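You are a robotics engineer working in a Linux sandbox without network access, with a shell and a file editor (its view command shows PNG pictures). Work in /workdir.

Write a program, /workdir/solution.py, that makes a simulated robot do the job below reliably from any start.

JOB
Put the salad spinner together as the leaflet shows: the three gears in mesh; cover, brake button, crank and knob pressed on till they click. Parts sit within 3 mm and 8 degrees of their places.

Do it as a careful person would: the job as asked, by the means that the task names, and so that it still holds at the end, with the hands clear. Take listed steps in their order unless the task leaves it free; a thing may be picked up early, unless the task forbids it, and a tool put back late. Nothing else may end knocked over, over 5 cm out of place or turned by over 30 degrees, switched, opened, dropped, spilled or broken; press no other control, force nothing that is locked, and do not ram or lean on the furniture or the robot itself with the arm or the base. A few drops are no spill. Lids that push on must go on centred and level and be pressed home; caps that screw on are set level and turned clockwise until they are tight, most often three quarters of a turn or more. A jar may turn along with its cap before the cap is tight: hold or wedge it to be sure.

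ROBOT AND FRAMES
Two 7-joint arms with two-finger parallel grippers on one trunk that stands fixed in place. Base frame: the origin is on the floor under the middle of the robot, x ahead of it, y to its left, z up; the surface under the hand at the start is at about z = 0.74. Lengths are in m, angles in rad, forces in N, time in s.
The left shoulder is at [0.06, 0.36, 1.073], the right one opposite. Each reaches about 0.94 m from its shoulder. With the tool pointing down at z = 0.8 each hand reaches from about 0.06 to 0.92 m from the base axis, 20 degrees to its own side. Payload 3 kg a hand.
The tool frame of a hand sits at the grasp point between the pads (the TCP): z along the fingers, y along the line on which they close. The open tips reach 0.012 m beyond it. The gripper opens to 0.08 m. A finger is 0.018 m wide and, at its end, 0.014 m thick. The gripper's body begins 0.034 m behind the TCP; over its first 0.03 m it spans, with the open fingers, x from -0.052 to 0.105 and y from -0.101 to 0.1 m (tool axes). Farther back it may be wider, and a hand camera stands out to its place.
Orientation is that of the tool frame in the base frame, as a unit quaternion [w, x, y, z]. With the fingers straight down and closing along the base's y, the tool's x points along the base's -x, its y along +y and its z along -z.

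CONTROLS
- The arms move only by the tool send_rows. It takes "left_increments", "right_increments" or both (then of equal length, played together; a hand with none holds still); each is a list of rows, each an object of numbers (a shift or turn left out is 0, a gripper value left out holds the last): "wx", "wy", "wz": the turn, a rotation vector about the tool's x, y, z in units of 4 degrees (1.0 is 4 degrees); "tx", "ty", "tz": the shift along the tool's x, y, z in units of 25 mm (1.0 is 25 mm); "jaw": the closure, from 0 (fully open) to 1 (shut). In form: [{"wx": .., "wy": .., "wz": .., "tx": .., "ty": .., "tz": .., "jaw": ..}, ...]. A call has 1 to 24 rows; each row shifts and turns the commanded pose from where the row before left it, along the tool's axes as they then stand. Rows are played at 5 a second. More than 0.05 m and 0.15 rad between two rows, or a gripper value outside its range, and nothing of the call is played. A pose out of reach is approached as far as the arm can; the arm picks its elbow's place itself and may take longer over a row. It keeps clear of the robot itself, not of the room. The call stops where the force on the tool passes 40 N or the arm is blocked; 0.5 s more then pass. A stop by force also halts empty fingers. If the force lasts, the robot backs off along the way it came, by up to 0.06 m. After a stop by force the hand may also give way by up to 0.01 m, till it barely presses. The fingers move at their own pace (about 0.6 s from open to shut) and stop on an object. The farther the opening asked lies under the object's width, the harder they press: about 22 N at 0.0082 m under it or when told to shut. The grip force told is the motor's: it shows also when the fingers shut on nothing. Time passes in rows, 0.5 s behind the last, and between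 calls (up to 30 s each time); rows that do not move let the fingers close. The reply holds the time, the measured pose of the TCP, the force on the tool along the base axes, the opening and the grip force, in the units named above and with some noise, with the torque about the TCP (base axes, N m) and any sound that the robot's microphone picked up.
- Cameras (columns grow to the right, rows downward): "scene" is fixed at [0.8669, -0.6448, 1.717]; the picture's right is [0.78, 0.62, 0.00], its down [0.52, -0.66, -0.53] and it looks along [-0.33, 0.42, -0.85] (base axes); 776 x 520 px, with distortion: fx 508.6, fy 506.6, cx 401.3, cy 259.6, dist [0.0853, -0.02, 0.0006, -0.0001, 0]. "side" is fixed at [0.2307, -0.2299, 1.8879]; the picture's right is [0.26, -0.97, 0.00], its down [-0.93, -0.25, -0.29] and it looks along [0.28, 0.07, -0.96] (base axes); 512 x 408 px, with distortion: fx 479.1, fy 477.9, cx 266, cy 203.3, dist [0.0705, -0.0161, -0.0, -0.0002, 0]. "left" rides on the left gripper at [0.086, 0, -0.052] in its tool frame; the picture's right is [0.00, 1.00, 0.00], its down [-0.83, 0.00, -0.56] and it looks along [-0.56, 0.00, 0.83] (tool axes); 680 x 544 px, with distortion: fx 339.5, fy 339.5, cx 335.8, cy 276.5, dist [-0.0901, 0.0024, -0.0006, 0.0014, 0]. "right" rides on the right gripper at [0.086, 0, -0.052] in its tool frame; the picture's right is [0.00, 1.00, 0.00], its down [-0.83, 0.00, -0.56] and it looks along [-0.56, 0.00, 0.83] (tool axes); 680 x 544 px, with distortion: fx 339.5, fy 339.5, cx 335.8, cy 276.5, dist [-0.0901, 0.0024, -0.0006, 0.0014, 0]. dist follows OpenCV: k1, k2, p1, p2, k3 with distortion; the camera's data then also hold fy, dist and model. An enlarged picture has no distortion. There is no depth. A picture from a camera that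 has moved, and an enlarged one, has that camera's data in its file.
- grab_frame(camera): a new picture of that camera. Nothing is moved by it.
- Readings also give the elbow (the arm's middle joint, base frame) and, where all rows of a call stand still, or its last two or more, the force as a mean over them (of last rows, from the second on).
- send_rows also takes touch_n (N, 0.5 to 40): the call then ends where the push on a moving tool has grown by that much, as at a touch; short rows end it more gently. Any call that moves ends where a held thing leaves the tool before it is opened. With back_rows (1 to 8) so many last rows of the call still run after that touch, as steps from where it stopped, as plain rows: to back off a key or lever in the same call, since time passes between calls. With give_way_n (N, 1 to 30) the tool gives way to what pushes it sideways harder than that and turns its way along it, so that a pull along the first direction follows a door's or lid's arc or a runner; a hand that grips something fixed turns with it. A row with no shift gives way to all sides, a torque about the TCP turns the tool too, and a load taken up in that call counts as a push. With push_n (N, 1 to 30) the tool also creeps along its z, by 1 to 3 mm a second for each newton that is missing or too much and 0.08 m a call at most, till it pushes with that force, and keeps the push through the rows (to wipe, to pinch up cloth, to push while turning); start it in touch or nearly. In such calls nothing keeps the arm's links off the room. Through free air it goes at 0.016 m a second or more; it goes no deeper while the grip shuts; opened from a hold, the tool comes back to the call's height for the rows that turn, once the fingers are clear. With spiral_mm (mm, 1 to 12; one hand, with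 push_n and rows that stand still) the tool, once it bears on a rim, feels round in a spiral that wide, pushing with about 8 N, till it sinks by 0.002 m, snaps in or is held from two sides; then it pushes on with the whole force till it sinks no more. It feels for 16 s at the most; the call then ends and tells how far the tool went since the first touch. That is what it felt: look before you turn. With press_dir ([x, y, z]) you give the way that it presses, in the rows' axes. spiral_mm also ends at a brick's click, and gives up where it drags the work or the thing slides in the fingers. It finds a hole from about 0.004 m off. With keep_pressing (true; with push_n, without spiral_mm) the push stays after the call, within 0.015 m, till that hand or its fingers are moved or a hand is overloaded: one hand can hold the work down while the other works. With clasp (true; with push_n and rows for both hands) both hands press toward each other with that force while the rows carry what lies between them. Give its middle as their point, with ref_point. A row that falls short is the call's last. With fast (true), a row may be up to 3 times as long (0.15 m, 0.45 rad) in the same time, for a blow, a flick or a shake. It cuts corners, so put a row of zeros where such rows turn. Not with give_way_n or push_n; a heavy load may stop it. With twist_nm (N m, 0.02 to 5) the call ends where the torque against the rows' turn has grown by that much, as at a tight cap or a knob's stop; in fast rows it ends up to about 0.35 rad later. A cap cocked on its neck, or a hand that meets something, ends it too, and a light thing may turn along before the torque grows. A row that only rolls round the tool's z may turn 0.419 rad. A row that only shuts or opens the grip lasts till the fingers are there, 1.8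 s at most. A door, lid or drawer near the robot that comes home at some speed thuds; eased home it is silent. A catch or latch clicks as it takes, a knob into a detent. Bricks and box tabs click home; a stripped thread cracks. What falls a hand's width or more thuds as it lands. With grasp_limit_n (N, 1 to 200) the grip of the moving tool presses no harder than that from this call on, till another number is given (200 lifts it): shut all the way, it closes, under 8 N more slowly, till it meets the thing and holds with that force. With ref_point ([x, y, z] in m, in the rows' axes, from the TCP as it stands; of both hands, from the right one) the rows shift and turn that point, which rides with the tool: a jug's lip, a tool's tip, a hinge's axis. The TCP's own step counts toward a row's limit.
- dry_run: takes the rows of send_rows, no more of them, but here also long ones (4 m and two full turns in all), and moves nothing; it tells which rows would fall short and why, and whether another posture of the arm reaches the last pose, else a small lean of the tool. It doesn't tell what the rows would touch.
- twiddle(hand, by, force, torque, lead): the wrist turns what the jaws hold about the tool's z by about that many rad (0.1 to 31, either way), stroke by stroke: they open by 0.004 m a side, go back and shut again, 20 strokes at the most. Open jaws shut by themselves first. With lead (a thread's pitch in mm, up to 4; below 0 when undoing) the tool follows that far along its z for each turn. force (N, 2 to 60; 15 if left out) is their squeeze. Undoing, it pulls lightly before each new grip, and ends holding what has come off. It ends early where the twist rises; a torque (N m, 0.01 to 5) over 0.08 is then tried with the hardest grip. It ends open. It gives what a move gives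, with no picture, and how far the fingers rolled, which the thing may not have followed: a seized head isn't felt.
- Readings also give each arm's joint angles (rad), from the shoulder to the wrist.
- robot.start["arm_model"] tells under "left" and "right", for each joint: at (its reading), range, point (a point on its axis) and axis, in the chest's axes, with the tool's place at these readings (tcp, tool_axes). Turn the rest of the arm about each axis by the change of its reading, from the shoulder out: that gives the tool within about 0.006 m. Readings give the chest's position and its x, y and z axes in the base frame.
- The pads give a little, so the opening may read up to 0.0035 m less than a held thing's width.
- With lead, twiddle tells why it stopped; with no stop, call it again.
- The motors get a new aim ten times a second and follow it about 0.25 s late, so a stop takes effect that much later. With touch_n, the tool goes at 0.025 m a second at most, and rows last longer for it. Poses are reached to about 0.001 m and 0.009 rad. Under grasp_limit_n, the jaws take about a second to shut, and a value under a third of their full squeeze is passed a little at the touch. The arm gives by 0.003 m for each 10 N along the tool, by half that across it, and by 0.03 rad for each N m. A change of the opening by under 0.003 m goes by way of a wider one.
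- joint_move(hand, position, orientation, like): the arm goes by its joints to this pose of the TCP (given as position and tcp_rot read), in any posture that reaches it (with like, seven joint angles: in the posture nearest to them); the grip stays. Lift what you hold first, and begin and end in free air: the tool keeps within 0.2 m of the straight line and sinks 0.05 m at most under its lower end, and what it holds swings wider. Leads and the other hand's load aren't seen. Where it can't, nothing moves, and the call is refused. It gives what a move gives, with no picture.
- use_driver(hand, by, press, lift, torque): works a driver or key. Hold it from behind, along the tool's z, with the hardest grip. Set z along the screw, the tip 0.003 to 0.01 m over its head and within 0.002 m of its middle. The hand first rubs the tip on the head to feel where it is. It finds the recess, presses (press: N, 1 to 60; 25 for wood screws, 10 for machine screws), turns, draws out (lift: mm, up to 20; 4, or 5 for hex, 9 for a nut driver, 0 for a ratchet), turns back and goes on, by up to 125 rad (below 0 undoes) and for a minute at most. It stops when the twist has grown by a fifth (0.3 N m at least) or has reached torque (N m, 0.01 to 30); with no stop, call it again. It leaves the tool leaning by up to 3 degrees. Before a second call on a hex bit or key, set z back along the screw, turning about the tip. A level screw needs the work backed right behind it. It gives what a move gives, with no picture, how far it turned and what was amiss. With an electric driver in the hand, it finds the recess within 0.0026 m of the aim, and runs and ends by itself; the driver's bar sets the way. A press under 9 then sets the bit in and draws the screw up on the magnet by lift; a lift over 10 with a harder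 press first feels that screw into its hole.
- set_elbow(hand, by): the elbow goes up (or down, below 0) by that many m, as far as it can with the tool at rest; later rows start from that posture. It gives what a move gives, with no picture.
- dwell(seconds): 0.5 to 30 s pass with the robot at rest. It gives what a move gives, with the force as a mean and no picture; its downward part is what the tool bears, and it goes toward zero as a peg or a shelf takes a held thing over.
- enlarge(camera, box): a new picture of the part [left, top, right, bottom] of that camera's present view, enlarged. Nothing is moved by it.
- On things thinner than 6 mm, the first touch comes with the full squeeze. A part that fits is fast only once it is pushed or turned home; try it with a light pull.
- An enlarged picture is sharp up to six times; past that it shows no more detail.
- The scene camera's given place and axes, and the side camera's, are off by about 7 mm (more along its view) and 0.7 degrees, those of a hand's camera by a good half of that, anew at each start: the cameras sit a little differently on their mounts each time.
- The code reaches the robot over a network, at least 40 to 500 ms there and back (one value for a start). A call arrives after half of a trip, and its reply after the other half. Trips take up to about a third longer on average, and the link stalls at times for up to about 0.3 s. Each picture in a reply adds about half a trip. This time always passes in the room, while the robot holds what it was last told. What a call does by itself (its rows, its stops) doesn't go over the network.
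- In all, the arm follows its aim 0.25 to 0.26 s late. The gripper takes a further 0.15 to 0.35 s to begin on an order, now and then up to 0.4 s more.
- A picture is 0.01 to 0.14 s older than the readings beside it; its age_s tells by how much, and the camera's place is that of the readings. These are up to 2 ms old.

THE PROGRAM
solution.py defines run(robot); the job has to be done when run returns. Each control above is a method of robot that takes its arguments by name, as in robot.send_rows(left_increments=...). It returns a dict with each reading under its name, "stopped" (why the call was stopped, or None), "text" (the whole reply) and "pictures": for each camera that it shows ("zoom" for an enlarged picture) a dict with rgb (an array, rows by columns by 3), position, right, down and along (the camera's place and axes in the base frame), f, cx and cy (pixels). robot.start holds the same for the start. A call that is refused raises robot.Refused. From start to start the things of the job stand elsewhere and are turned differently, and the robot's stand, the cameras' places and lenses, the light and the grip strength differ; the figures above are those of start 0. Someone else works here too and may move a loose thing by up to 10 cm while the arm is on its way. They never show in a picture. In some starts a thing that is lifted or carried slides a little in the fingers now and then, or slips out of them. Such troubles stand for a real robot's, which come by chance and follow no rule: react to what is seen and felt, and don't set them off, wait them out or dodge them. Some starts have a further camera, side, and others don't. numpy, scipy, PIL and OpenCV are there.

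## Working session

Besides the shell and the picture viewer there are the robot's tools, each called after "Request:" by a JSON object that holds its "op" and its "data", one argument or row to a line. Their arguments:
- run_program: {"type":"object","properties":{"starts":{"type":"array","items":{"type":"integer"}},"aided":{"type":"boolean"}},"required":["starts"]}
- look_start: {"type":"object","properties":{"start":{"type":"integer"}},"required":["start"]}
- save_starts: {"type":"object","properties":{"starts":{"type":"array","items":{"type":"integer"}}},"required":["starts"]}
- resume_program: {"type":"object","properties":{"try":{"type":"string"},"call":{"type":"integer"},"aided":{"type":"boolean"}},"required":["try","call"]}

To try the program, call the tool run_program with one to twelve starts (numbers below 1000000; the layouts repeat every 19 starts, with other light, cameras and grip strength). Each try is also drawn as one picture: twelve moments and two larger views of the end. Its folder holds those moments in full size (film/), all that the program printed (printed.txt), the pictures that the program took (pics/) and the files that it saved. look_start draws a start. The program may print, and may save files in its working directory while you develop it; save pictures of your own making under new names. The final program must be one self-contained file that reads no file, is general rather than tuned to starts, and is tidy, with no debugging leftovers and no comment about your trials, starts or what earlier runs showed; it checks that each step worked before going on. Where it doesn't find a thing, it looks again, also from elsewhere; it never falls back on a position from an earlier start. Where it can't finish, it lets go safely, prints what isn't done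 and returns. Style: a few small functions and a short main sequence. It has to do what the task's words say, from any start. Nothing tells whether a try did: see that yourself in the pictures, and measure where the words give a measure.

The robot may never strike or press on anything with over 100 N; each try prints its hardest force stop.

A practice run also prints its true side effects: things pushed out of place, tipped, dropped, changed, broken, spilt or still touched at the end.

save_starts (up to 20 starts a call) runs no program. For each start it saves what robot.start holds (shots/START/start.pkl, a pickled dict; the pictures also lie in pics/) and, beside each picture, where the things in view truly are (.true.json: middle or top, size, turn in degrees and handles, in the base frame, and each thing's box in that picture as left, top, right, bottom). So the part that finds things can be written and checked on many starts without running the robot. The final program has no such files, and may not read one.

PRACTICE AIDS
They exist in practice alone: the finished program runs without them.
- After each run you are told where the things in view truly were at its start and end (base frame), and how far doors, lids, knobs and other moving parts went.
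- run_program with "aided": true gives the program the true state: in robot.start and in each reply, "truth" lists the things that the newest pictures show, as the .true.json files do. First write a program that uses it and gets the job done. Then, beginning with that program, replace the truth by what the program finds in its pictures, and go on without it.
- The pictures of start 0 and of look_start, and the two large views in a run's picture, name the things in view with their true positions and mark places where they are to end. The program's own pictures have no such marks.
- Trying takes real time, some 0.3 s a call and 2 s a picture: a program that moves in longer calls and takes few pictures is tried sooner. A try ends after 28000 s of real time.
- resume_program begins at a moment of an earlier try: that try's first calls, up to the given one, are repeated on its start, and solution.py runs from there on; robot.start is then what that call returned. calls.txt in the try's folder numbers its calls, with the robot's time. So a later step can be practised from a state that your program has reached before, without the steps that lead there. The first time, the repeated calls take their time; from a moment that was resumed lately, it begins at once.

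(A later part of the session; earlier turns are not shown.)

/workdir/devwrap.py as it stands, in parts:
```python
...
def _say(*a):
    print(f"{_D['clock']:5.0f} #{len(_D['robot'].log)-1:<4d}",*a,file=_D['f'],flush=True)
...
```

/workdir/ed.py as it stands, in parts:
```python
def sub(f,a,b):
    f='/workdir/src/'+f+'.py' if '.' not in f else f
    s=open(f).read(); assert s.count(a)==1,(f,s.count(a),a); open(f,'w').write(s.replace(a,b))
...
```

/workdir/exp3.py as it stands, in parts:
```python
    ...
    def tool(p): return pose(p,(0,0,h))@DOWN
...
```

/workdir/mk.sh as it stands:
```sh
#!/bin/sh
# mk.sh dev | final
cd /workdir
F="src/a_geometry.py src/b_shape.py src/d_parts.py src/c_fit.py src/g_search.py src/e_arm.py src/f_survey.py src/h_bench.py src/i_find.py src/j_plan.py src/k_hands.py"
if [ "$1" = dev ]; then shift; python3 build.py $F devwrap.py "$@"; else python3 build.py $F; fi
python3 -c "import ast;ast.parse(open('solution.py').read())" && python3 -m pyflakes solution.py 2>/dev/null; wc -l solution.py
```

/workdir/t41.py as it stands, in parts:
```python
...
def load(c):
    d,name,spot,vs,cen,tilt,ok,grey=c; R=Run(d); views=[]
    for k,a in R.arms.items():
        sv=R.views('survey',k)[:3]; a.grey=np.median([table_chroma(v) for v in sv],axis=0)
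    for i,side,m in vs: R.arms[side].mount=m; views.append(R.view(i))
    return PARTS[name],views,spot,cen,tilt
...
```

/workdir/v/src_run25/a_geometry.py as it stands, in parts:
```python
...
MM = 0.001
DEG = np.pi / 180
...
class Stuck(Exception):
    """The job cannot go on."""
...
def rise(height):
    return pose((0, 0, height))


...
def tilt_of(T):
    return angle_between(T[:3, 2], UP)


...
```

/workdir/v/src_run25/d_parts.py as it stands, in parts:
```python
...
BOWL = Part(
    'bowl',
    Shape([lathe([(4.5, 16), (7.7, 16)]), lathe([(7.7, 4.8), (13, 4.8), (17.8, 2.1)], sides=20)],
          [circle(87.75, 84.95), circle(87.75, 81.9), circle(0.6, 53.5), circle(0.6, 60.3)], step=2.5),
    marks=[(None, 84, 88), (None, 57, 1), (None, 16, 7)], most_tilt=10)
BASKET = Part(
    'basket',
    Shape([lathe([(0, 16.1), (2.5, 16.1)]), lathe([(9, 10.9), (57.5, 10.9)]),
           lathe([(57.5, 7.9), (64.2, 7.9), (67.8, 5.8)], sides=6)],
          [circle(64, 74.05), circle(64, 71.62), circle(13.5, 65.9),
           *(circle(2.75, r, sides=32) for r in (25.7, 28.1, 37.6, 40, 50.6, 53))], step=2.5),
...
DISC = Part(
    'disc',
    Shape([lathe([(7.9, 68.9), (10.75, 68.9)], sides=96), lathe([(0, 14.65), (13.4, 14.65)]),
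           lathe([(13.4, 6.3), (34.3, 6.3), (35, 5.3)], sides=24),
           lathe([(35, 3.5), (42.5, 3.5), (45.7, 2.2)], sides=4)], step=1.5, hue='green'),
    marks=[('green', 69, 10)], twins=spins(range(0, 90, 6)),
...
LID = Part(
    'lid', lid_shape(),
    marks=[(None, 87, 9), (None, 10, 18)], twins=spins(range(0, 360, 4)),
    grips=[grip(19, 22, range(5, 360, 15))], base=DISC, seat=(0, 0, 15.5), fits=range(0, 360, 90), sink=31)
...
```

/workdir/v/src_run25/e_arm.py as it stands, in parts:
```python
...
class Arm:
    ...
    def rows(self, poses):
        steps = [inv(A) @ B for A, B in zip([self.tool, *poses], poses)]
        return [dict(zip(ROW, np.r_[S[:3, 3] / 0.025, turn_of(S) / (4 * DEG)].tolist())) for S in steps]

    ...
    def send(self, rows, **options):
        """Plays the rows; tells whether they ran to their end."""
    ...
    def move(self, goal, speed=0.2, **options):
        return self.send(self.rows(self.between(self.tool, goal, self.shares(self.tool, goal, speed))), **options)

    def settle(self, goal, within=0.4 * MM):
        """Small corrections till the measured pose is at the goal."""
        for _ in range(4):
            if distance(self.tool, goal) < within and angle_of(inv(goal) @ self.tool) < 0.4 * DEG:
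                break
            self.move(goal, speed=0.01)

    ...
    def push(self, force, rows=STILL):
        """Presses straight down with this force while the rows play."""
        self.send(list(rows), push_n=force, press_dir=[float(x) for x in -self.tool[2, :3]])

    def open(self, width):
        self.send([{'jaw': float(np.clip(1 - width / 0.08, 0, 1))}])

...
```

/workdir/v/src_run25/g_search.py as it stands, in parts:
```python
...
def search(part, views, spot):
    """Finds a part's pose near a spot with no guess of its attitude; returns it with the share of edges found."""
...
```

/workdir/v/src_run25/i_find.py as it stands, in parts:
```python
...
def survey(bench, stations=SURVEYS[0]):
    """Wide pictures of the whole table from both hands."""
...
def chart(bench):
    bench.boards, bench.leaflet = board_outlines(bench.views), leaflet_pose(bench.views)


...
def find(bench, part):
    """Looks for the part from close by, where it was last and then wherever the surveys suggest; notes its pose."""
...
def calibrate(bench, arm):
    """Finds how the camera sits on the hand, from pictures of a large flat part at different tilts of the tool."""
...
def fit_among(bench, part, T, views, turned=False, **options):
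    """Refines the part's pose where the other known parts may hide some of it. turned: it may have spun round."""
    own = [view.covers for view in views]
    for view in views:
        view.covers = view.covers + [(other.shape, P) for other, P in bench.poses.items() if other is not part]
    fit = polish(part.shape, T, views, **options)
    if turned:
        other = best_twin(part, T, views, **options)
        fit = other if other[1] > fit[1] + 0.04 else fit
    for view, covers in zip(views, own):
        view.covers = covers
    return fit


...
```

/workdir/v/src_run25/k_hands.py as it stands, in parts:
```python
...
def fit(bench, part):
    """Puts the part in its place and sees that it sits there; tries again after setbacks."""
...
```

Request:
{"op": "run_program", "data": {
  "starts": [1016,1023,1018,247,248,249,250,251,252,253,256,265],
  "aided": true
}}

```text
start 1016: the program ran to its end; ended at 1101 s after 601 calls; force stops 0; side effects: none; picture: runs/026_start1016/film.png
truly, at the start (base frame, m): spinner bowl middle [0.72, -0.15, 0.784], turned 2.0 degrees; spinner basket middle [0.828, 0.236, 0.784], turned -151.0 degrees; drive disc middle [0.763, 0.049, 0.775], turned 90.0 degrees; spinner lid middle [0.726, -0.343, 0.768], turned -90.0 degrees; small gear middle [0.671, 0.267, 0.756], turned 176.0 degrees; idler gear middle [0.511, 0.136, 0.745], turned -60.0 degrees; large gear middle [0.527, 0.004, 0.766], turned -89.0 degrees; gear cover middle [0.768, -0.615, 0.767], turned -78.0 degrees; brake button middle [0.633, -0.623, 0.751], turned -26.0 degrees; spinner crank middle [0.515, -0.336, 0.753], turned 161.0 degrees; spinner knob middle [0.506, -0.253, 0.754], turned 125.0 degrees; prep board middle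 [0.684, -0.421, 0.746], turned -90.0 degrees; prep board middle [0.684, 0.131, 0.746], turned -90.0 degrees
truly, at the end (base frame, m): spinner bowl middle [0.721, -0.15, 0.784], turned 3.0 degrees; spinner basket middle [0.721, -0.15, 0.782], turned -177.0 degrees; drive disc middle [0.721, -0.15, 0.829], turned 120.0 degrees; spinner lid middle [0.721, -0.149, 0.838], turned -57.0 degrees; small gear middle [0.721, -0.15, 0.847], turned 120.0 degrees; idler gear middle [0.746, -0.152, 0.847], turned -56.0 degrees; large gear middle [0.746, -0.187, 0.863], turned -60.0 degrees; gear cover middle [0.737, -0.173, 0.851], turned -57.0 degrees; brake button middle [0.692, -0.104, 0.843], turned 11.0 degrees; spinner crank middle [0.737, -0.171, 0.884], turned 120.0 degrees; spinner knob middle [0.728, -0.154, 0.892], turned 128.0 degrees
idler gear: there is no way to take hold of it
knob: it is no longer where it was seen
The salad spinner is put together.

start 1023: the program ran to its end; ended at 927 s after 509 calls; force stops 0; side effects: none; picture: runs/026_start1023/film.png
truly, at the start (base frame, m): spinner bowl middle [0.687, 0.058, 0.784], turned -90.0 degrees; spinner basket middle [0.553, 0.237, 0.786], turned 179.0 degrees; drive disc middle [0.726, 0.254, 0.775], turned -87.0 degrees; spinner lid middle [0.727, -0.148, 0.768], turned -94.0 degrees; small gear middle [0.677, 0.45, 0.756], turned 165.0 degrees; idler gear middle [0.659, 0.395, 0.757], turned 17.0 degrees; large gear middle [0.552, 0.026, 0.76], turned -54.0 degrees; gear cover middle [0.554, -0.175, 0.771], turned 63.0 degrees; brake button middle [0.506, -0.369, 0.751], turned 176.0 degrees; spinner crank middle [0.832, -0.351, 0.753], turned 134.0 degrees;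 spinner knob middle [0.642, -0.384, 0.766], turned 127.0 degrees; prep board middle [0.68, -0.223, 0.746], turned -94.0 degrees; prep board middle [0.672, 0.341, 0.746], turned -87.0 degrees
truly, at the end (base frame, m): spinner bowl middle [0.756, 0.049, 0.784], turned -88.0 degrees; spinner basket middle [0.756, 0.049, 0.782], turned 179.0 degrees; drive disc middle [0.756, 0.049, 0.829], turned -62.0 degrees; spinner lid middle [0.756, 0.05, 0.838], turned -59.0 degrees; small gear middle [0.756, 0.049, 0.847], turned 118.0 degrees; idler gear middle [0.781, 0.046, 0.847], turned 3.0 degrees; large gear middle [0.78, 0.011, 0.863], turned -63.0 degrees; gear cover middle [0.771, 0.025, 0.851], turned -59.0 degrees; brake button middle [0.729, 0.096, 0.843], turned -61.0 degrees; spinner crank middle [0.771, 0.027, 0.884], turned 118.0 degrees; spinner knob middle [0.762, 0.044, 0.892], turned 127.0 degrees
The salad spinner is put together.

start 1018: the program ran to its end; ended at 826 s after 469 calls; force stops 0; side effects: none; picture: runs/026_start1018/film.png
truly, at the start (base frame, m): spinner bowl middle [0.689, -0.045, 0.784], turned -90.0 degrees; spinner basket middle [0.809, 0.36, 0.786], turned 42.0 degrees; drive disc middle [0.728, 0.141, 0.775], turned 11.0 degrees; spinner lid middle [0.726, -0.243, 0.768], turned -90.0 degrees; small gear middle [0.583, 0.279, 0.756], turned 54.0 degrees; idler gear middle [0.547, 0.139, 0.751], turned -108.0 degrees; large gear middle [0.596, 0.434, 0.76], turned -28.0 degrees; gear cover middle [0.702, -0.431, 0.771], turned -81.0 degrees; brake button middle [0.472, -0.192, 0.75], turned 80.0 degrees; spinner crank middle [0.534, -0.271, 0.76], turned 166.0 degrees; spinner knob middle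 [0.53, -0.47, 0.754], turned -118.0 degrees; prep board middle [0.684, -0.321, 0.746], turned -90.0 degrees; prep board middle [0.695, 0.236, 0.746], turned -93.0 degrees
truly, at the end (base frame, m): spinner bowl middle [0.689, -0.046, 0.784], turned -90.0 degrees; spinner basket middle [0.689, -0.045, 0.782], turned 32.0 degrees; drive disc middle [0.689, -0.045, 0.829], turned 32.0 degrees; spinner lid middle [0.689, -0.045, 0.838], turned -59.0 degrees; small gear middle [0.688, -0.045, 0.847], turned 120.0 degrees; idler gear middle [0.713, -0.049, 0.847], turned -146.0 degrees; large gear middle [0.712, -0.083, 0.863], turned -62.0 degrees; gear cover middle [0.703, -0.069, 0.851], turned -59.0 degrees; brake button middle [0.661, 0.002, 0.843], turned -163.0 degrees; spinner crank middle [0.704, -0.067, 0.884], turned 118.0 degrees; spinner knob middle [0.695, -0.05, 0.892], turned -95.0 degrees
The salad spinner is put together.

start 247: the program ran to its end; ended at 879 s after 491 calls; force stops 0; side effects: none; picture: runs/026_start247/film.png
truly, at the start (base frame, m): spinner bowl middle [0.596, -0.099, 0.784], turned -89.0 degrees; spinner basket middle [0.656, 0.299, 0.786], turned -14.0 degrees; drive disc middle [0.667, 0.09, 0.775], turned -180.0 degrees; spinner lid middle [0.632, -0.307, 0.768], turned -176.0 degrees; small gear middle [0.418, 0.33, 0.744], turned -113.0 degrees; idler gear middle [0.452, 0.071, 0.754], turned -156.0 degrees; large gear middle [0.519, 0.118, 0.772], turned 176.0 degrees; gear cover middle [0.666, -0.553, 0.769], turned -113.0 degrees; brake button middle [0.541, -0.526, 0.763], turned 44.0 degrees; spinner crank middle [0.441, -0.102, 0.753], turned -64.0 degrees; spinner knob middle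 [0.557, -0.448, 0.766], turned 38.0 degrees; prep board middle [0.59, 0.179, 0.746], turned -91.0 degrees; prep board middle [0.587, -0.37, 0.746], turned -91.0 degrees; spinner leaflet middle [0.873, -0.023, 0.873], turned -93.0 degrees
truly, at the end (base frame, m): spinner bowl middle [0.596, -0.099, 0.784], turned -89.0 degrees; spinner basket middle [0.596, -0.099, 0.782], turned -2.0 degrees; drive disc middle [0.597, -0.099, 0.829], turned 179.0 degrees; spinner lid middle [0.597, -0.099, 0.838], turned -89.0 degrees; small gear middle [0.596, -0.098, 0.847], turned -91.0 degrees; idler gear middle [0.617, -0.114, 0.847], turned 125.0 degrees; large gear middle [0.598, -0.144, 0.863], turned 176.0 degrees; gear cover middle [0.597, -0.127, 0.851], turned -89.0 degrees; brake button middle [0.597, -0.045, 0.843], turned 49.0 degrees; spinner crank middle [0.599, -0.126, 0.884], turned 87.0 degrees; spinner knob middle [0.6, -0.106, 0.892], turned 27.0 degrees
knob: it is no longer where it was seen
The salad spinner is put together.

start 248: the program ran to its end; ended at 1098 s after 528 calls; force stops 0; side effects: none; picture: runs/026_start248/film.png
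truly, at the start (base frame, m): spinner bowl middle [0.589, 0.005, 0.784], turned -90.0 degrees; spinner basket middle [0.641, 0.426, 0.786], turned 77.0 degrees; drive disc middle [0.634, 0.191, 0.775], turned -90.0 degrees; spinner lid middle [0.626, -0.193, 0.768], turned -90.0 degrees; small gear middle [0.427, 0.372, 0.744], turned -28.0 degrees; idler gear middle [0.453, 0.454, 0.752], turned 22.0 degrees; large gear middle [0.437, 0.075, 0.76], turned 38.0 degrees; gear cover middle [0.714, -0.405, 0.769], turned -55.0 degrees; brake button middle [0.458, -0.309, 0.763], turned -102.0 degrees; spinner crank middle [0.404, -0.112, 0.753], turned -74.0 degrees; spinner knob middle [0.411, -0.237, 0.752], turned -99.0 degrees; prep board middle [0.584, 0.281, 0.746], turned -90.0 degrees; prep board middle [0.584, -0.271, 0.746], turned -90.0 degrees
truly, at the end (base frame, m): spinner bowl middle [0.588, 0.005, 0.784], turned -90.0 degrees; spinner basket middle [0.589, 0.005, 0.782], turned 61.0 degrees; drive disc middle [0.588, 0.005, 0.829], turned -60.0 degrees; spinner lid middle [0.589, 0.005, 0.838], turned -60.0 degrees; small gear middle [0.589, 0.005, 0.847], turned -60.0 degrees; idler gear middle [0.613, 0.0, 0.847], turned 120.0 degrees; large gear middle [0.611, -0.034, 0.863], turned 28.0 degrees; gear cover middle [0.603, -0.02, 0.851], turned -61.0 degrees; brake button middle [0.562, 0.052, 0.843], turned -109.0 degrees; spinner crank middle [0.603, -0.018, 0.884], turned 118.0 degrees; spinner knob middle [0.594, -0.001, 0.892], turned -158.0 degrees
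idler gear: it is no longer where it was seen
The salad spinner is put together.

start 249: the program ran to its end; ended at 886 s after 511 calls; force stops 0; side effects: none; picture: runs/026_start249/film.png
truly, at the start (base frame, m): spinner bowl middle [0.486, -0.094, 0.784], turned -94.0 degrees; spinner basket middle [0.58, 0.351, 0.786], turned -46.0 degrees; drive disc middle [0.533, 0.132, 0.775], turned 28.0 degrees; spinner lid middle [0.526, -0.293, 0.768], turned -90.0 degrees; small gear middle [0.328, 0.104, 0.744], turned 49.0 degrees; idler gear middle [0.302, 0.26, 0.745], turned 75.0 degrees; large gear middle [0.388, 0.368, 0.767], turned 64.0 degrees; gear cover middle [0.631, -0.479, 0.768], turned 179.0 degrees; brake button middle [0.616, -0.172, 0.751], turned 111.0 degrees; spinner crank middle [0.295, -0.204, 0.753], turned -43.0 degrees; spinner knob middle [0.391, -0.313, 0.766], turned -125.0 degrees; prep board middle [0.48, 0.187, 0.746], turned -87.0 degrees; prep board middle [0.484, -0.371, 0.746], turned -90.0 degrees; spinner leaflet middle [0.783, -0.134, 0.873], turned -78.0 degrees
truly, at the end (base frame, m): spinner bowl middle [0.485, -0.094, 0.784], turned -93.0 degrees; spinner basket middle [0.485, -0.094, 0.782], turned -58.0 degrees; drive disc middle [0.485, -0.094, 0.829], turned 1.0 degrees; spinner lid middle [0.485, -0.093, 0.838], turned -89.0 degrees; small gear middle [0.485, -0.094, 0.847], turned 88.0 degrees; idler gear middle [0.504, -0.109, 0.847], turned 4.0 degrees; large gear middle [0.486, -0.138, 0.863], turned 89.0 degrees; gear cover middle [0.485, -0.121, 0.851], turned -89.0 degrees; brake button middle [0.484, -0.039, 0.843], turned 76.0 degrees; spinner crank middle [0.486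, -0.12, 0.884], turned 90.0 degrees; spinner knob middle [0.486, -0.101, 0.892], turned -126.0 degrees
lid: it is no longer where it was seen
The salad spinner is put together.

start 250: the program ran to its end; ended at 1024 s after 507 calls; force stops 0; side effects: none; picture: runs/026_start250/film.png
truly, at the start (base frame, m): spinner bowl middle [0.546, -0.043, 0.784], turned -89.0 degrees; spinner basket middle [0.584, 0.362, 0.786], turned -132.0 degrees; drive disc middle [0.584, 0.141, 0.775], turned -90.0 degrees; spinner lid middle [0.575, -0.237, 0.768], turned -90.0 degrees; small gear middle [0.412, 0.449, 0.744], turned -47.0 degrees; idler gear middle [0.385, 0.397, 0.745], turned 90.0 degrees; large gear middle [0.451, 0.133, 0.772], turned -144.0 degrees; gear cover middle [0.645, -0.428, 0.771], turned 104.0 degrees; brake button middle [0.696, -0.287, 0.751], turned -24.0 degrees; spinner crank middle [0.363, -0.032, 0.753], turned 19.0 degrees; spinner knob middle [0.518, -0.522, 0.754], turned -57.0 degrees; prep board middle [0.534, 0.231, 0.746], turned -90.0 degrees; prep board middle [0.533, -0.315, 0.746], turned -90.0 degrees; spinner leaflet middle [0.828, -0.062, 0.873], turned -89.0 degrees
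truly, at the end (base frame, m): spinner bowl middle [0.547, -0.044, 0.784], turned -90.0 degrees; spinner basket middle [0.547, -0.044, 0.782], turned -122.0 degrees; drive disc middle [0.548, -0.044, 0.829], turned -62.0 degrees; spinner lid middle [0.547, -0.043, 0.838], turned -60.0 degrees; small gear middle [0.548, -0.043, 0.847], turned -62.0 degrees; idler gear middle [0.572, -0.047, 0.847], turned 94.0 degrees; large gear middle [0.569, -0.083, 0.863], turned -153.0 degrees; gear cover middle [0.561, -0.068, 0.851], turned -60.0 degrees; brake button middle [0.52, 0.003, 0.843], turned 33.0 degrees; spinner crank middle [0.561, -0.066, 0.884], turned 118.0 degrees; spinner knob middle [0.552, -0.049, 0.892], turned -63.0 degrees
basket: it is no longer where it was seen
The salad spinner is put together.

start 251: the program ran to its end; ended at 876 s after 505 calls; force stops 0; side effects: none; picture: runs/026_start251/film.png
truly, at the start (base frame, m): spinner bowl middle [0.639, -0.095, 0.784], turned -90.0 degrees; spinner basket middle [0.694, 0.371, 0.783], turned -165.0 degrees; drive disc middle [0.684, 0.091, 0.775], turned -90.0 degrees; spinner lid middle [0.676, -0.293, 0.768], turned -90.0 degrees; small gear middle [0.449, 0.096, 0.744], turned 48.0 degrees; idler gear middle [0.475, 0.035, 0.745], turned -171.0 degrees; large gear middle [0.514, 0.386, 0.76], turned -34.0 degrees; gear cover middle [0.703, -0.575, 0.767], turned -115.0 degrees; brake button middle [0.486, -0.488, 0.751], turned 95.0 degrees; spinner crank middle [0.467, -0.243, 0.753], turned 8.0 degrees; spinner knob middle [0.557, -0.337, 0.766], turned 55.0 degrees; prep board middle [0.634, 0.181, 0.746], turned -90.0 degrees; prep board middle [0.634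, -0.371, 0.746], turned -90.0 degrees; spinner leaflet middle [0.928, -0.087, 0.873], turned -101.0 degrees
truly, at the end (base frame, m): spinner bowl middle [0.639, -0.095, 0.784], turned -90.0 degrees; spinner basket middle [0.639, -0.095, 0.782], turned -179.0 degrees; drive disc middle [0.639, -0.095, 0.829], turned -61.0 degrees; spinner lid middle [0.639, -0.094, 0.838], turned -60.0 degrees; small gear middle [0.639, -0.095, 0.847], turned 113.0 degrees; idler gear middle [0.664, -0.099, 0.847], turned -148.0 degrees; large gear middle [0.662, -0.134, 0.863], turned -62.0 degrees; gear cover middle [0.653, -0.119, 0.851], turned -60.0 degrees; brake button middle [0.612, -0.048, 0.843], turned -179.0 degrees; spinner crank middle [0.654, -0.117, 0.884], turned 119.0 degrees; spinner knob middle [0.644, -0.1, 0.892], turned 49.0 degrees
large gear: it is no longer where it was seen
The salad spinner is put together.

start 252: the program ran to its end; ended at 944 s after 467 calls; force stops 0; side effects: none; picture: runs/026_start252/film.png
truly, at the start (base frame, m): spinner bowl middle [0.618, -0.102, 0.784], turned 6.0 degrees; spinner basket middle [0.7, 0.288, 0.786], turned 66.0 degrees; drive disc middle [0.634, 0.091, 0.775], turned -90.0 degrees; spinner lid middle [0.615, -0.311, 0.768], turned -91.0 degrees; small gear middle [0.425, 0.224, 0.744], turned -15.0 degrees; idler gear middle [0.488, 0.069, 0.757], turned 66.0 degrees; large gear middle [0.396, 0.035, 0.76], turned 135.0 degrees; gear cover middle [0.478, -0.572, 0.768], turned 117.0 degrees; brake button middle [0.741, -0.441, 0.751], turned 6.0 degrees; spinner crank middle [0.399, -0.401, 0.753], turned 97.0 degrees; spinner knob middle [0.491, -0.26, 0.766],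 turned 120.0 degrees; prep board middle [0.584, 0.181, 0.746], turned -90.0 degrees; prep board middle [0.573, -0.389, 0.746], turned -91.0 degrees
truly, at the end (base frame, m): spinner bowl middle [0.617, -0.102, 0.784], turned 6.0 degrees; spinner basket middle [0.617, -0.102, 0.782], turned 56.0 degrees; drive disc middle [0.617, -0.101, 0.829], turned -58.0 degrees; spinner lid middle [0.618, -0.101, 0.838], turned -56.0 degrees; small gear middle [0.617, -0.101, 0.847], turned -58.0 degrees; idler gear middle [0.642, -0.103, 0.847], turned 125.0 degrees; large gear middle [0.643, -0.138, 0.863], turned 120.0 degrees; gear cover middle [0.633, -0.124, 0.851], turned -56.0 degrees; brake button middle [0.587, -0.056, 0.843], turned 48.0 degrees; spinner crank middle [0.634, -0.122, 0.884], turned 120.0 degrees; spinner knob middle [0.624, -0.105, 0.892], turned 125.0 degrees
The salad spinner is put together.

start 253: the program ran to its end; ended at 824 s after 470 calls; force stops 1, the hardest at 40 N; side effects: none; picture: runs/026_start253/film.png
truly, at the start (base frame, m): spinner bowl middle [0.631, -0.043, 0.784], turned -90.0 degrees; spinner basket middle [0.682, 0.319, 0.786], turned -90.0 degrees; drive disc middle [0.684, 0.141, 0.775], turned -90.0 degrees; spinner lid middle [0.679, -0.245, 0.768], turned -91.0 degrees; small gear middle [0.757, 0.466, 0.744], turned 58.0 degrees; idler gear middle [0.493, -0.024, 0.745], turned -154.0 degrees; large gear middle [0.504, 0.255, 0.772], turned -28.0 degrees; gear cover middle [0.639, -0.482, 0.771], turned -120.0 degrees; brake button middle [0.738, -0.377, 0.763], turned -39.0 degrees; spinner crank middle [0.448, -0.258, 0.753], turned 107.0 degrees; spinner knob middle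 [0.556, -0.169, 0.766], turned -89.0 degrees; prep board middle [0.635, -0.322, 0.746], turned -91.0 degrees; prep board middle [0.634, 0.231, 0.746], turned -90.0 degrees
truly, at the end (base frame, m): spinner bowl middle [0.634, -0.044, 0.784], turned -93.0 degrees; spinner basket middle [0.635, -0.044, 0.782], turned -96.0 degrees; drive disc middle [0.635, -0.044, 0.829], turned -91.0 degrees; spinner lid middle [0.635, -0.043, 0.838], turned -88.0 degrees; small gear middle [0.635, -0.044, 0.847], turned 85.0 degrees; idler gear middle [0.654, -0.058, 0.847], turned -22.0 degrees; large gear middle [0.636, -0.088, 0.863], turned -4.0 degrees; gear cover middle [0.636, -0.071, 0.851], turned -88.0 degrees; brake button middle [0.633, 0.011, 0.843], turned -40.0 degrees; spinner crank middle [0.638, -0.07, 0.884], turned 86.0 degrees; spinner knob middle [0.639, -0.051, 0.892], turned -86.0 degrees
The salad spinner is put together.

start 256: the program ran to its end; ended at 1022 s after 459 calls; force stops 0; side effects: none; picture: runs/026_start256/film.png
truly, at the start (base frame, m): spinner bowl middle [0.72, -0.15, 0.784], turned 2.0 degrees; spinner basket middle [0.828, 0.236, 0.784], turned -151.0 degrees; drive disc middle [0.763, 0.049, 0.775], turned 90.0 degrees; spinner lid middle [0.726, -0.343, 0.768], turned -90.0 degrees; small gear middle [0.671, 0.267, 0.756], turned 176.0 degrees; idler gear middle [0.511, 0.136, 0.745], turned -60.0 degrees; large gear middle [0.527, 0.004, 0.766], turned -89.0 degrees; gear cover middle [0.768, -0.615, 0.767], turned -78.0 degrees; brake button middle [0.633, -0.623, 0.751], turned -26.0 degrees; spinner crank middle [0.515, -0.336, 0.753], turned 161.0 degrees; spinner knob middle [0.506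, -0.253, 0.754], turned 125.0 degrees; prep board middle [0.684, -0.421, 0.746], turned -90.0 degrees; prep board middle [0.684, 0.131, 0.746], turned -90.0 degrees
truly, at the end (base frame, m): spinner bowl middle [0.72, -0.15, 0.784], turned 2.0 degrees; spinner basket middle [0.721, -0.15, 0.782], turned -178.0 degrees; drive disc middle [0.721, -0.15, 0.829], turned 122.0 degrees; spinner lid middle [0.721, -0.15, 0.838], turned -57.0 degrees; small gear middle [0.722, -0.15, 0.847], turned 122.0 degrees; idler gear middle [0.746, -0.153, 0.847], turned -54.0 degrees; large gear middle [0.746, -0.187, 0.863], turned -62.0 degrees; gear cover middle [0.736, -0.173, 0.851], turned -57.0 degrees; brake button middle [0.692, -0.104, 0.843], turned 7.0 degrees; spinner crank middle [0.738, -0.171, 0.884], turned 117.0 degrees; spinner knob middle [0.729, -0.154, 0.892], turned 125.0 degrees
The salad spinner is put together.

start 265: the program ran to its end; ended at 873 s after 514 calls; force stops 0; side effects: none; picture: runs/026_start265/film.png
truly, at the start (base frame, m): spinner bowl middle [0.535, -0.091, 0.784], turned -94.0 degrees; spinner basket middle [0.601, 0.35, 0.786], turned 151.0 degrees; drive disc middle [0.576, 0.095, 0.775], turned -91.0 degrees; spinner lid middle [0.576, -0.293, 0.768], turned -90.0 degrees; small gear middle [0.465, 0.278, 0.756], turned -125.0 degrees; idler gear middle [0.368, -0.081, 0.745], turned 109.0 degrees; large gear middle [0.344, -0.155, 0.76], turned 130.0 degrees; gear cover middle [0.678, -0.472, 0.769], turned 73.0 degrees; brake button middle [0.371, -0.462, 0.751], turned 152.0 degrees; spinner crank middle [0.529, -0.565, 0.753], turned 162.0 degrees; spinner knob middle [0.39, -0.351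, 0.754], turned -78.0 degrees; prep board middle [0.534, -0.371, 0.746], turned -90.0 degrees; prep board middle [0.528, 0.186, 0.746], turned -91.0 degrees
truly, at the end (base frame, m): spinner bowl middle [0.536, -0.091, 0.784], turned -93.0 degrees; spinner basket middle [0.535, -0.091, 0.782], turned 151.0 degrees; drive disc middle [0.535, -0.09, 0.829], turned -91.0 degrees; spinner lid middle [0.536, -0.09, 0.838], turned -90.0 degrees; small gear middle [0.536, -0.09, 0.847], turned -94.0 degrees; idler gear middle [0.555, -0.107, 0.847], turned -177.0 degrees; large gear middle [0.536, -0.135, 0.863], turned 87.0 degrees; gear cover middle [0.536, -0.118, 0.851], turned -90.0 degrees; brake button middle [0.536, -0.036, 0.843], turned -152.0 degrees; spinner crank middle [0.537, -0.117, 0.884], turned 87.0 degrees; spinner knob middle [0.538, -0.098, 0.892], turned -79.0 degrees
crank: it is no longer where it was seen
The salad spinner is put together.
```

```bash
cd /workdir; grep -B8 -A8 HARDSTOP runs/026_start253/trace.txt | cut -c1-260; grep -l HARDSTOP runs/026_*/trace.txt; echo; grep -B12 -A14 "no way to take" runs/026_start1016/trace.txt | cut -c1-200
```

```text
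  363 #193    fit lid 1 moved [-0.3 -0.2 -0.5] yaw 0.0 tilt 0.1 q 0.66 | err [-0.1 -0.8 -1.4] true tilt 0 yaw -91
  371 #198  picked lid opening 21.1 off [-0.3 -0.   0.1]
  374 #200    in hand moved [ 0.2 -0.5  0.5] [-0.1  0.1  0.1] q 0.62 | err [ 0.3 -0.4 -1.5] true tilt 0 yaw -88
  381 #205    pre off [ 0.1 -0.7 34.6] [-0.2 -0.2 -0.1]
  387 #206     push touch off [-0.2  0.2  6.4] F [0.2, 0.3, -0.5] open 0.0211 
  389 #207     push touch off [ 0.1 -0.2  0.2] F [-0.1, 0.4, 0.2] open 0.0211 stopped in row 8 (right hand): the force on the to
  391 #208     push 3 off [ 0.2 -0.1  0.1] F [-0.31, 0.01, 1.99] open 0.0211 
  391 #208    press True
  392 #209     HARDSTOP let_go lid stopped in row 1 (right hand): the force on the tool passed its limit at 40 N (the readings are from after the stop); the commanded pose is now the measured one {'right_increments': 1}
  392 #209     stopped in let_go lid : stopped in row 1 (right hand): the force on the tool passed its limit at 40 N (the readings are from after the
  403 #217    fit lid 2 moved [-0.1 -0.2  0.5] yaw -0.2 tilt 0.2 q 0.62 | err [ 0.2 -0.4 -0.8] true tilt 0 yaw -88
  403 #217  in place lid True [-0.  -0.1  0.6] rel yaw -90.3
  403 #217  ===== small gear
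  409 #219  choose left 128 tool tilt 1 lean 0 head -72 -> [631.2 -43.3 841.7] yaw 92.1 tilt 0.0 head -38 turn 180 [ 0.  0. 13.] 0s 
  418 #223    fit small gear 1 moved [-0.1  0.2 -0.1] yaw -0.1 tilt 0.6 q 0.74 | err [-0.6 -0.4  1.1] true tilt 0 yaw 58
  428 #231  picked small gear opening 23.6 off [-0.2 -0.   0.5]
  433 #233    in hand moved [-0.1 -0.5 -0.3] [-1.2  0.6  1. ] q 0.66 | err [0.4 0.5 0.4] true tilt 1 yaw 91
runs/026_start253/trace.txt

  612 #326     push 3 off [-1.  -0.5  0.2] F [-0.78, -0.25, 3.1] open 0.0122 
  612 #326    press True
  624 #336    fit lid 2 moved [-0.5 -0.   0. ] yaw -0.2 tilt 0.1 q 0.70 | err [ 0.5 -0.1 -0.4] true tilt 0 yaw -58
  624 #336    fit large gear 2 moved [ 0.2  0.2 -0. ] yaw -0.7 tilt 0.5 q 0.55 | err [ 0.2 -0.4  0.2] true tilt 0 yaw -60
  624 #336  in place large gear True [-0.  -0.3 -0. ] rel yaw 89.2
  631 #342    fit lid 2 moved [-0.2 -0.1 -0.1] yaw -0.1 tilt 0.1 q 0.78 | err [ 0.3 -0.3 -0.5] true tilt 0 yaw -58
  631 #342    fit small gear 2 moved [-0.7 -0.4 -0.2] yaw -1.4 tilt 1.4 q 0.57 | err [-0.3 -0.6 -0.6] true tilt 1 yaw 119
  631 #342  ===== small gear
  631 #342  in place small gear True [-0.6 -0.4 -0. ] rel yaw -1.9
  638 #348    fit lid 2 moved [ 0.2 -0.2 -0.3] yaw -0.0 tilt 0.1 q 0.72 | err [ 0.5 -0.4 -0.9] true tilt 0 yaw -58
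  638 #348    fit idler gear 2 moved [-0.5 -0.8 -0.4] yaw -4.1 tilt 179.5 q 0.46 | err [ 0.5 -0.6 -1.1] true tilt 0 yaw -59
  638 #348  ===== idler gear
  638 #348  !! transfer idler gear there is no way to take hold of it
  649 #354    fit lid 2 moved [0.2 0.  0.2] yaw 0.1 tilt 0.0 q 0.62 | err [ 0.7 -0.4 -0.6] true tilt 0 yaw -58
  656 #360  search idler gear r [ 745.4 -152.2  842. ] yaw 1.2 tilt 0.2 q 0.61 1s | err [ 0.4 -0.2 -0.5] true tilt 0 yaw -59
  656 #360  in place idler gear True [0.1 0.4 0.1] rel yaw 56.4
  656 #360  ===== cover
  656 #361  choose right 280 tool tilt 8 lean 0 head 58 -> [ 735.6 -173.1  831.3] yaw -57.8 tilt 0.0 head 78 turn 0 [-12.1   0.   40. ] 0s 
  666 #365    fit cover 1 moved [-0. -0.  0.] yaw -0.1 tilt 8.3 q 0.56 | err [ 0.2 -0.4  0.2] true tilt 8 yaw -78
  676 #373  picked cover opening 25.1 off [ 0.4  0.  -0. ]
  685 #378    in hand moved [-0.2  0.1  0.6] [-0.9 -0.9 -0.8] q 0.46 | err [ 0.5  0.2 -0.4] true tilt 1 yaw -57
  685 #379    fit lid 1 moved [-0.3  0.2 -0.3] yaw -0.1 tilt 0.1 q 0.68 | err [ 0.4 -0.2 -1. ] true tilt 0 yaw -58
  692 #384    pre off [ 0.6 -0.4 29.6] [-0.  -0.2 -0.1]
  697 #385     push touch off [-0.5  0.3  3.2] F [0.6, -0.1, -0.6] open 0.0251 
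  699 #386     HEARD snap
  699 #386     push touch off [-0.6 -0.4  0.5] F [0.1, 0.2, 0.6] open 0.0251 stopped in row 5 (right hand): the force on the to
  701 #387     push 3 off [-0.4 -0.5  0.1] F [0.28, -0.49, 2.12] open 0.0251 
```

```bash
cd /workdir && cat > t60.py <<'EOF'
import pickle,glob,numpy as np
from scipy.spatial.transform import Rotation as R
np.set_printoptions(precision=1,suppress=True)
for f in sorted(glob.glob('runs/0[12]*/log.pkl')):
    try: L=pickle.load(open(f,'rb'))
    except Exception: continue
    for i,(n,k,r,st) in enumerate(L):
        if 'passed its limit' in str(r.get('stopped')):
            sd='left' if 'left_increments' in k else 'right'
            print('==',f[5:18],st,len(k[sd+'_increments']),k[sd+'_increments'][0] if len(k[sd+'_increments'])==1 else '')
            if len(k[sd+'_increments'])==1:
              for j in range(i-2,i+2):
                q=L[j][2]
                if sd+'_position' in q: print('  ',j,q['clock'],np.array(q[sd+'_position'])*1000,'F',q[sd+'_wrist_force'],'T',q[sd+'_ft_torque'],'open',q[sd+'_opening'],q[sd+'_finger_force'])
EOF
python3 t60.py; grep -n "choose" runs/026_start253/trace.txt | sed -n 3p
```

```text
== 013_start4/lo set_down crank 24 
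== 017_start80/l let_go lid 1 {'jaw': 0.6812499999999999}
   303 575.5 [639.3 -95.5 844.7] F [0.0, 0.1, -1.5] T [-0.01, 0.01, -0.05] open 0.021 43.9
   304 577.7 [639.2 -95.3 843.8] F [0.2, -0.2, 2.6] T [-0.3, -0.04, 0.03] open 0.021 43.8
   305 578.7 [639.1 -95.8 843.6] F [0.1, -0.1, 0.9] T [-0.01, -0.01, 0.0] open 0.0318 0.6
   306 580.7 [638.8 -95.7 879.9] F [-0.2, 0.9, 0.6] T [0.06, -0.02, 0.0] open 0.0318 0.0
== 022_start231/ let_go lid 1 {'jaw': 0.675}
   253 498.1 [547.5 -42.5 847.2] F [-0.1, 0.2, -1.0] T [-0.01, -0.01, 0.02] open 0.0215 28.4
   254 500.4 [547.4 -42.7 844.3] F [0.7, -0.9, 2.4] T [-0.17, 0.13, -0.05] open 0.0215 28.8
   255 501.6 [547.4 -43.2 843.9] F [-0.2, -0.2, -0.3] T [0.0, 0.0, -0.02] open 0.0303 0.0
   256 503.7 [547.  -44.1 878.6] F [0.5, -0.6, 0.4] T [0.02, 0.02, -0.01] open 0.03 0.0
== 022_start232/ pick small gear 1 {'jaw': 1.0}
   231 437.4 [451.8  94.8 758.1] F [-0.2, -0.5, -1.1] T [0.0, 0.0, -0.03] open 0.0801 0.0
   232 439.0 [450.3  95.  756. ] F [0.2, 0.0, 0.5] T [-0.03, 0.01, -0.03] open 0.0801 0.1
   233 440.0 [450.4  95.1 756.5] F [0.2, -0.3, -0.1] T [0.01, -0.04, -0.04] open 0.0322 3.0
   234 443.6 [471.8  77.8 798. ] F [0.6, 0.0, 0.4] T [0.02, 0.0, 0.0] open 0.0465 0.0
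== 023_start228/ let_go lid 1 {'jaw': 0.67625}
   198 382.9 [595.3 -97.9 843.9] F [0.2, 0.4, -0.1] T [-0.06, 0.02, 0.01] open 0.0214 23.9
   199 385.1 [595.3 -97.9 843.9] F [-0.1, -0.8, 2.5] T [0.0, 0.05, 0.0] open 0.0214 23.7
   200 386.1 [595.2 -97.8 843.8] F [-1.0, -0.1, 0.8] T [0.01, -0.05, 0.0] open 0.0275 0.0
   201 388.1 [595.2 -98.3 878.9] F [-0.2, 0.1, 0.6] T [-0.01, -0.01, -0.03] open 0.0275 0.1
== 023_start231/ let_go lid 1 {'jaw': 0.6775}
   217 471.9 [546.5 -44.  845.5] F [0.1, 0.4, -0.7] T [-0.02, 0.06, -0.01] open 0.0213 28.7
   218 474.2 [546.7 -43.7 844.3] F [-1.0, 0.1, 2.4] T [-0.19, -0.11, -0.05] open 0.0213 28.9
   219 475.4 [546.5 -43.8 843.9] F [0.4, 0.1, -0.3] T [-0.01, -0.02, 0.02] open 0.0254 0.1
   220 477.5 [546.2 -44.7 878.7] F [-1.0, 0.6, -0.3] T [0.03, 0.01, -0.01] open 0.0355 0.2
== 023_start231/ pick crank 1 {'jaw': 1.0}
   649 1336.0 [346.7 -38.2 756. ] F [-0.2, -0.2, 0.0] T [-0.04, 0.0, -0.02] open 0.0296 0.0
   650 1338.4 [346.9 -39.2 753. ] F [0.0, 0.3, -0.1] T [-0.01, 0.0, 0.0] open 0.0296 0.0
   651 1339.5 [346.  -38.9 752.6] F [0.1, 0.0, -0.3] T [0.01, 0.0, 0.01] open 0.021 29.2
   652 1344.7 [610.9 -76.9 920.3] F [-0.5, 0.0, -0.7] T [-0.01, 0.0, -0.01] open 0.0218 0.0
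== 023_start233/ set_down brake button 7 
== 023_start233/ tuck 8 
== 023_start241/ insert crank 6 
== 023_start241/ press crank 19 
== 023_start241/ pick crank 10 
== 026_start253/ let_go lid 1 {'jaw': 0.6799999999999999}
   207 388.9 [631.3 -43.  844.4] F [-0.1, 0.4, 0.2] T [0.03, -0.09, -0.02] open 0.0211 43.9
   208 391.1 [631.4 -42.9 844.3] F [-1.1, -0.1, 3.3] T [0.24, 0.03, 0.03] open 0.0211 44.1
   209 392.2 [631.  -43.2 844.1] F [-0.7, 0.3, 2.2] T [0.03, 0.0, 0.01] open 0.0302 0.1
   210 394.2 [631.6 -42.6 878.4] F [0.1, 0.7, 0.9] T [-0.02, -0.02, -0.01] open 0.0302 0.1
47:  355 #189  choose right 160 tool tilt 0 lean 0 head -11 -> [631.3 -43.3 821.1] yaw -87.9 tilt 0.0 head -8 turn 270 [ 0.   0.  22.5] 0s 
```

```bash
cd /workdir && grep -n -A22 "^def best_twin" src/g_search.py; grep -n -A16 "^def polish" src/c_fit.py; grep -h "tilt 1[67][0-9]" runs/0{19,21,24,26}*/trace.txt | grep -E "  fit (small|idler)" | grep "true tilt [0-9] " | wc -l
```

```text
42:def best_twin(part, T, views, **options):
43-    """The best fit among the poses in which the part looks nearly as it does at T."""
44-    grain = 0.35 * MM + part.shape.radius / 100
45-    twins = sorted((slide(part.shape, T @ twin, views, 0, grain) for twin in part.twins), key=first, reverse=True)
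46-    return max((polish(part.shape, T, views, **options) for _, T in twins[:2]), key=second)
47-
48-
49-def search(part, views, spot):
50-    """Finds a part's pose near a spot with no guess of its attitude; returns it with the share of edges found."""
51-    shape = part.shape
52-    grain = 0.7 * MM + shape.radius / 50
53-    fits = []
54-    for tilt in (tilt * DEG for tilt in TILTS if tilt <= part.most_tilt):
55-        slid = [slide(shape, T, views, max(0.025, 0.6 * shape.radius), grain) for T in guesses(part, tilt, spot)]
56-        for _, T in sorted(slid, key=first, reverse=True)[:2]:
57-            fits.append(best_twin(part, polish(shape, T, views)[0], views))
58-        if max(found for _, found in fits) > SURE:
59-            break
60-    return max(fits, key=second)
2
```

```bash
cd /workdir && python3 - <<'EOF'
import pickle,glob,re
for f in sorted(glob.glob('runs/0[12]*/log.pkl')):
    try: L=pickle.load(open(f,'rb'))
    except Exception: continue
    for i,(n,k,r,st) in enumerate(L):
        if 'passed its limit' in str(r.get('stopped')): print(f[5:18],st,re.search(r'limit at (\d+)',r['stopped'])[1],end=' | ')
print()
import numpy as np
# openings after letting go, relative to what was asked
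from collections import defaultdict
D=defaultdict(list)
for f in sorted(glob.glob('runs/0[12]*/log.pkl')):
    if int(f[5:8])<17: continue
    try: L=pickle.load(open(f,'rb'))
    except Exception: continue
    for i,(n,k,r,st) in enumerate(L):
        if n=='send_rows' and st and st.startswith('let_go'):
            sd='left' if 'left_increments' in k else 'right'; rows=k[sd+'_increments']
            if 'jaw' in rows[0]:
                tq=np.linalg.norm(L[i-1][2].get(sd+'_ft_torque',[0,0,0])[:2])
                D[st].append(((r[sd+'_opening']-.08*(1-rows[0]['jaw']))*1000,(L[i+1][2][sd+'_opening']-.08*(1-rows[0]['jaw']))*1000,bool(r.get('stopped')),tq))
for s,v in D.items():
    v=np.array(v); print(s,len(v),'excess',np.percentile(v[:,0],[0,50,90,100]).round(1),np.percentile(v[:,1],[0,50,90,100]).round(1),'stops',v[:,2].sum(),'torque',np.percentile(v[:,3],[10,50,90]).round(2))
EOF
```

```text
013_start4/lo set_down crank 40 | 017_start80/l let_go lid 40 | 022_start231/ let_go lid 40 | 022_start232/ pick small gear 40 | 023_start228/ let_go lid 40 | 023_start231/ let_go lid 40 | 023_start231/ pick crank 40 | 023_start233/ set_down brake button 40 | 023_start233/ tuck 41 | 023_start241/ insert crank 42 | 023_start241/ press crank 41 | 023_start241/ pick crank 40 | 026_start253/ let_go lid 40 | 
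let_go basket 94 excess [-0.7  0.   0.5  0.7] [-0.7  0.   0.5  0.7] stops 0.0 torque [0.01 0.05 0.09]
let_go disc 100 excess [-0.8  0.2  0.5  0.8] [-0.8  0.1  0.4  0.8] stops 0.0 torque [0.01 0.04 0.08]
let_go lid 98 excess [-0.8  0.3  0.6  6.3] [-0.8  0.3  0.6  9.7] stops 5.0 torque [0.04 0.11 0.24]
let_go small gear 102 excess [-0.8  0.2  0.6  0.8] [-0.8  0.2  0.6  0.8] stops 0.0 torque [0.01 0.03 0.05]
let_go idler gear 94 excess [-0.7  0.2  0.5  0.8] [-0.7  0.2  0.5  0.8] stops 0.0 torque [0.01 0.03 0.05]
let_go large gear 75 excess [-0.7  0.1  0.5  0.7] [-0.8  0.1  0.5  0.7] stops 0.0 torque [0.01 0.03 0.06]
let_go cover 68 excess [-0.7  0.   0.5  0.8] [-0.7  0.1  0.5  0.7] stops 0.0 torque [0.03 0.12 0.33]
let_go brake button 85 excess [-0.7  0.2  0.6  0.9] [-0.7  0.2  0.6  0.9] stops 0.0 torque [0.01 0.06 0.1 ]
let_go crank 72 excess [-0.8  0.1  0.6  0.8] [-0.8  0.1  0.6  0.8] stops 0.0 torque [0.02 0.05 0.09]
let_go knob 75 excess [-0.7  0.3  0.6  0.7] [-0.7  0.3  0.6  0.7] stops 0.0 torque [0.02 0.09 0.14]
```

```bash
cd /workdir && python3 - <<'EOF'
import pickle,glob,re,numpy as np
from scipy.spatial.transform import Rotation as R
out=[]
for f in sorted(glob.glob('runs/0[12]*/log.pkl')):
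    if int(f[5:8])<17: continue
    try: L=pickle.load(open(f,'rb'))
    except Exception: continue
    for i,(n,k,r,st) in enumerate(L):
        if n=='send_rows' and st=='let_go lid':
            sd='left' if 'left_increments' in k else 'right'; rows=k[sd+'_increments']
            if 'jaw' in rows[0]:
                q=L[i-1][2]; t=None
                for m in range(i+1,len(L)):
                    t=next((t for t in L[m][2].get('truth',[]) if t['name']=='spinner lid'),None)
                    if t and L[m][0]=='enlarge': break
                if not t: continue
                w,x,y,z=q[sd+'_tcp_rot']; M=R.from_quat([x,y,z,w]).as_matrix()
                a=(np.degrees(np.arctan2(M[1,1],M[0,1]))-t['yaw'])%180
                out.append((round(a),round(q[sd+'_position'][2]*1000,1),round(np.degrees(np.arccos(-M[2,2]))),round(float(np.linalg.norm(q[sd+'_ft_torque'][:2])),2),q[sd+'_finger_force'],'STOP' if r.get('stopped') else ''))
import itertools
for a,g in itertools.groupby(sorted(out),key=lambda o:(o[0]+2)//15):
    g=list(g); print('angle',g[0][0],'-',g[-1][0],'n',len(g),'z',np.percentile([x[1] for x in g],[0,50,100]),[x for x in g if x[5]])
EOF
```

```text
angle 102 - 102 n 1 z [851.6 851.6 851.6] []
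angle 107 - 111 n 23 z [775.7 844.4 845.6] [(110, 843.9, 0, 0.05, 23.7, 'STOP')]
angle 125 - 125 n 1 z [777.6 777.6 777.6] []
angle 140 - 141 n 5 z [843.7 845.2 846.7] []
angle 151 - 156 n 36 z [774.1 844.5 850.3] [(155, 844.3, 0, 0.21, 28.8, 'STOP'), (155, 844.3, 1, 0.22, 28.9, 'STOP')]
angle 168 - 171 n 32 z [843.8 844.6 848.3] [(170, 843.8, 0, 0.3, 43.8, 'STOP'), (170, 844.3, 0, 0.24, 44.1, 'STOP')]
```

```bash
cd /workdir && python3 - <<'EOF'
from ed import *
sub('src/i_find.py','''        fit = other if other[1] > fit[1] + 0.04 else fit
''','''        fit = other if other[1] > fit[1] + 0.04 and tilt_of(other[0]) < 10 * DEG else fit
''')
EOF
cat > exp9.py <<'EOF'
# ---- experiment: lid releases
_let_go=let_go
def let_go(b,arm,p,held):
    if p is LID and DISC in b.stack and arm.tool[2,3]>.83:
        seat=arm.tool@held; w=arm.opening; base=arm.tool.copy(); arm.open(w+8*MM)
        arm.move(rise(.004)@base,.01); arm.move(rise(-.006)@base,.003,touch_n=2); arm.push(1.5); z0=arm.tool[2,3]
        _say('TOP',round(z0*1000,1),'real grip',round(base[2,3]*1000,1))
        for i in range(36):
            gap=(0.3,1.0,1.8)[i%3]; relieve=(i//3)%2
            G=base.copy(); G[2,3]=z0+gap*MM
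            arm.move(rise(.003)@G,.01); arm.open(w+9*MM); arm.move(G,.005); arm.settle(G,.25*MM); g=arm.tool[2,3]-z0; arm.open(0)
            arm.move(rise(.003)@G,.01); arm.move(rise(-.002)@G,.006,touch_n=3); arm.push(3); F=arm.force[2]
            if relieve: arm.move(rise(.3*MM*F)@arm.tool,.01)
            o=arm.opening; ok=arm.send([{'jaw':float(1-(o+4.5*MM)/.08)}])
            _say('REL gap %.1f real %.1f relieve %d F %.1f ok %d excess %.1f after %.1f'%(gap,g*1000,relieve,F,ok,(arm.opening-o)*1000-4.5,(arm.tool[2,3]-z0)*1000))
        arm.move(rise(.035)@arm.tool,.04)
        raise Stuck('experiment done')
    return _let_go(b,arm,p,held)
def take_stock(bench):
    survey(bench); chart(bench)
    for arm in bench.arms: calibrate(bench,arm)
    chart(bench)
    for part in (BOWL,DISC,LID,BASKET):
        if part not in bench.poses: find(bench,part)
EOF
./mk.sh dev exp9.py
```

```text
1680 solution.py
```

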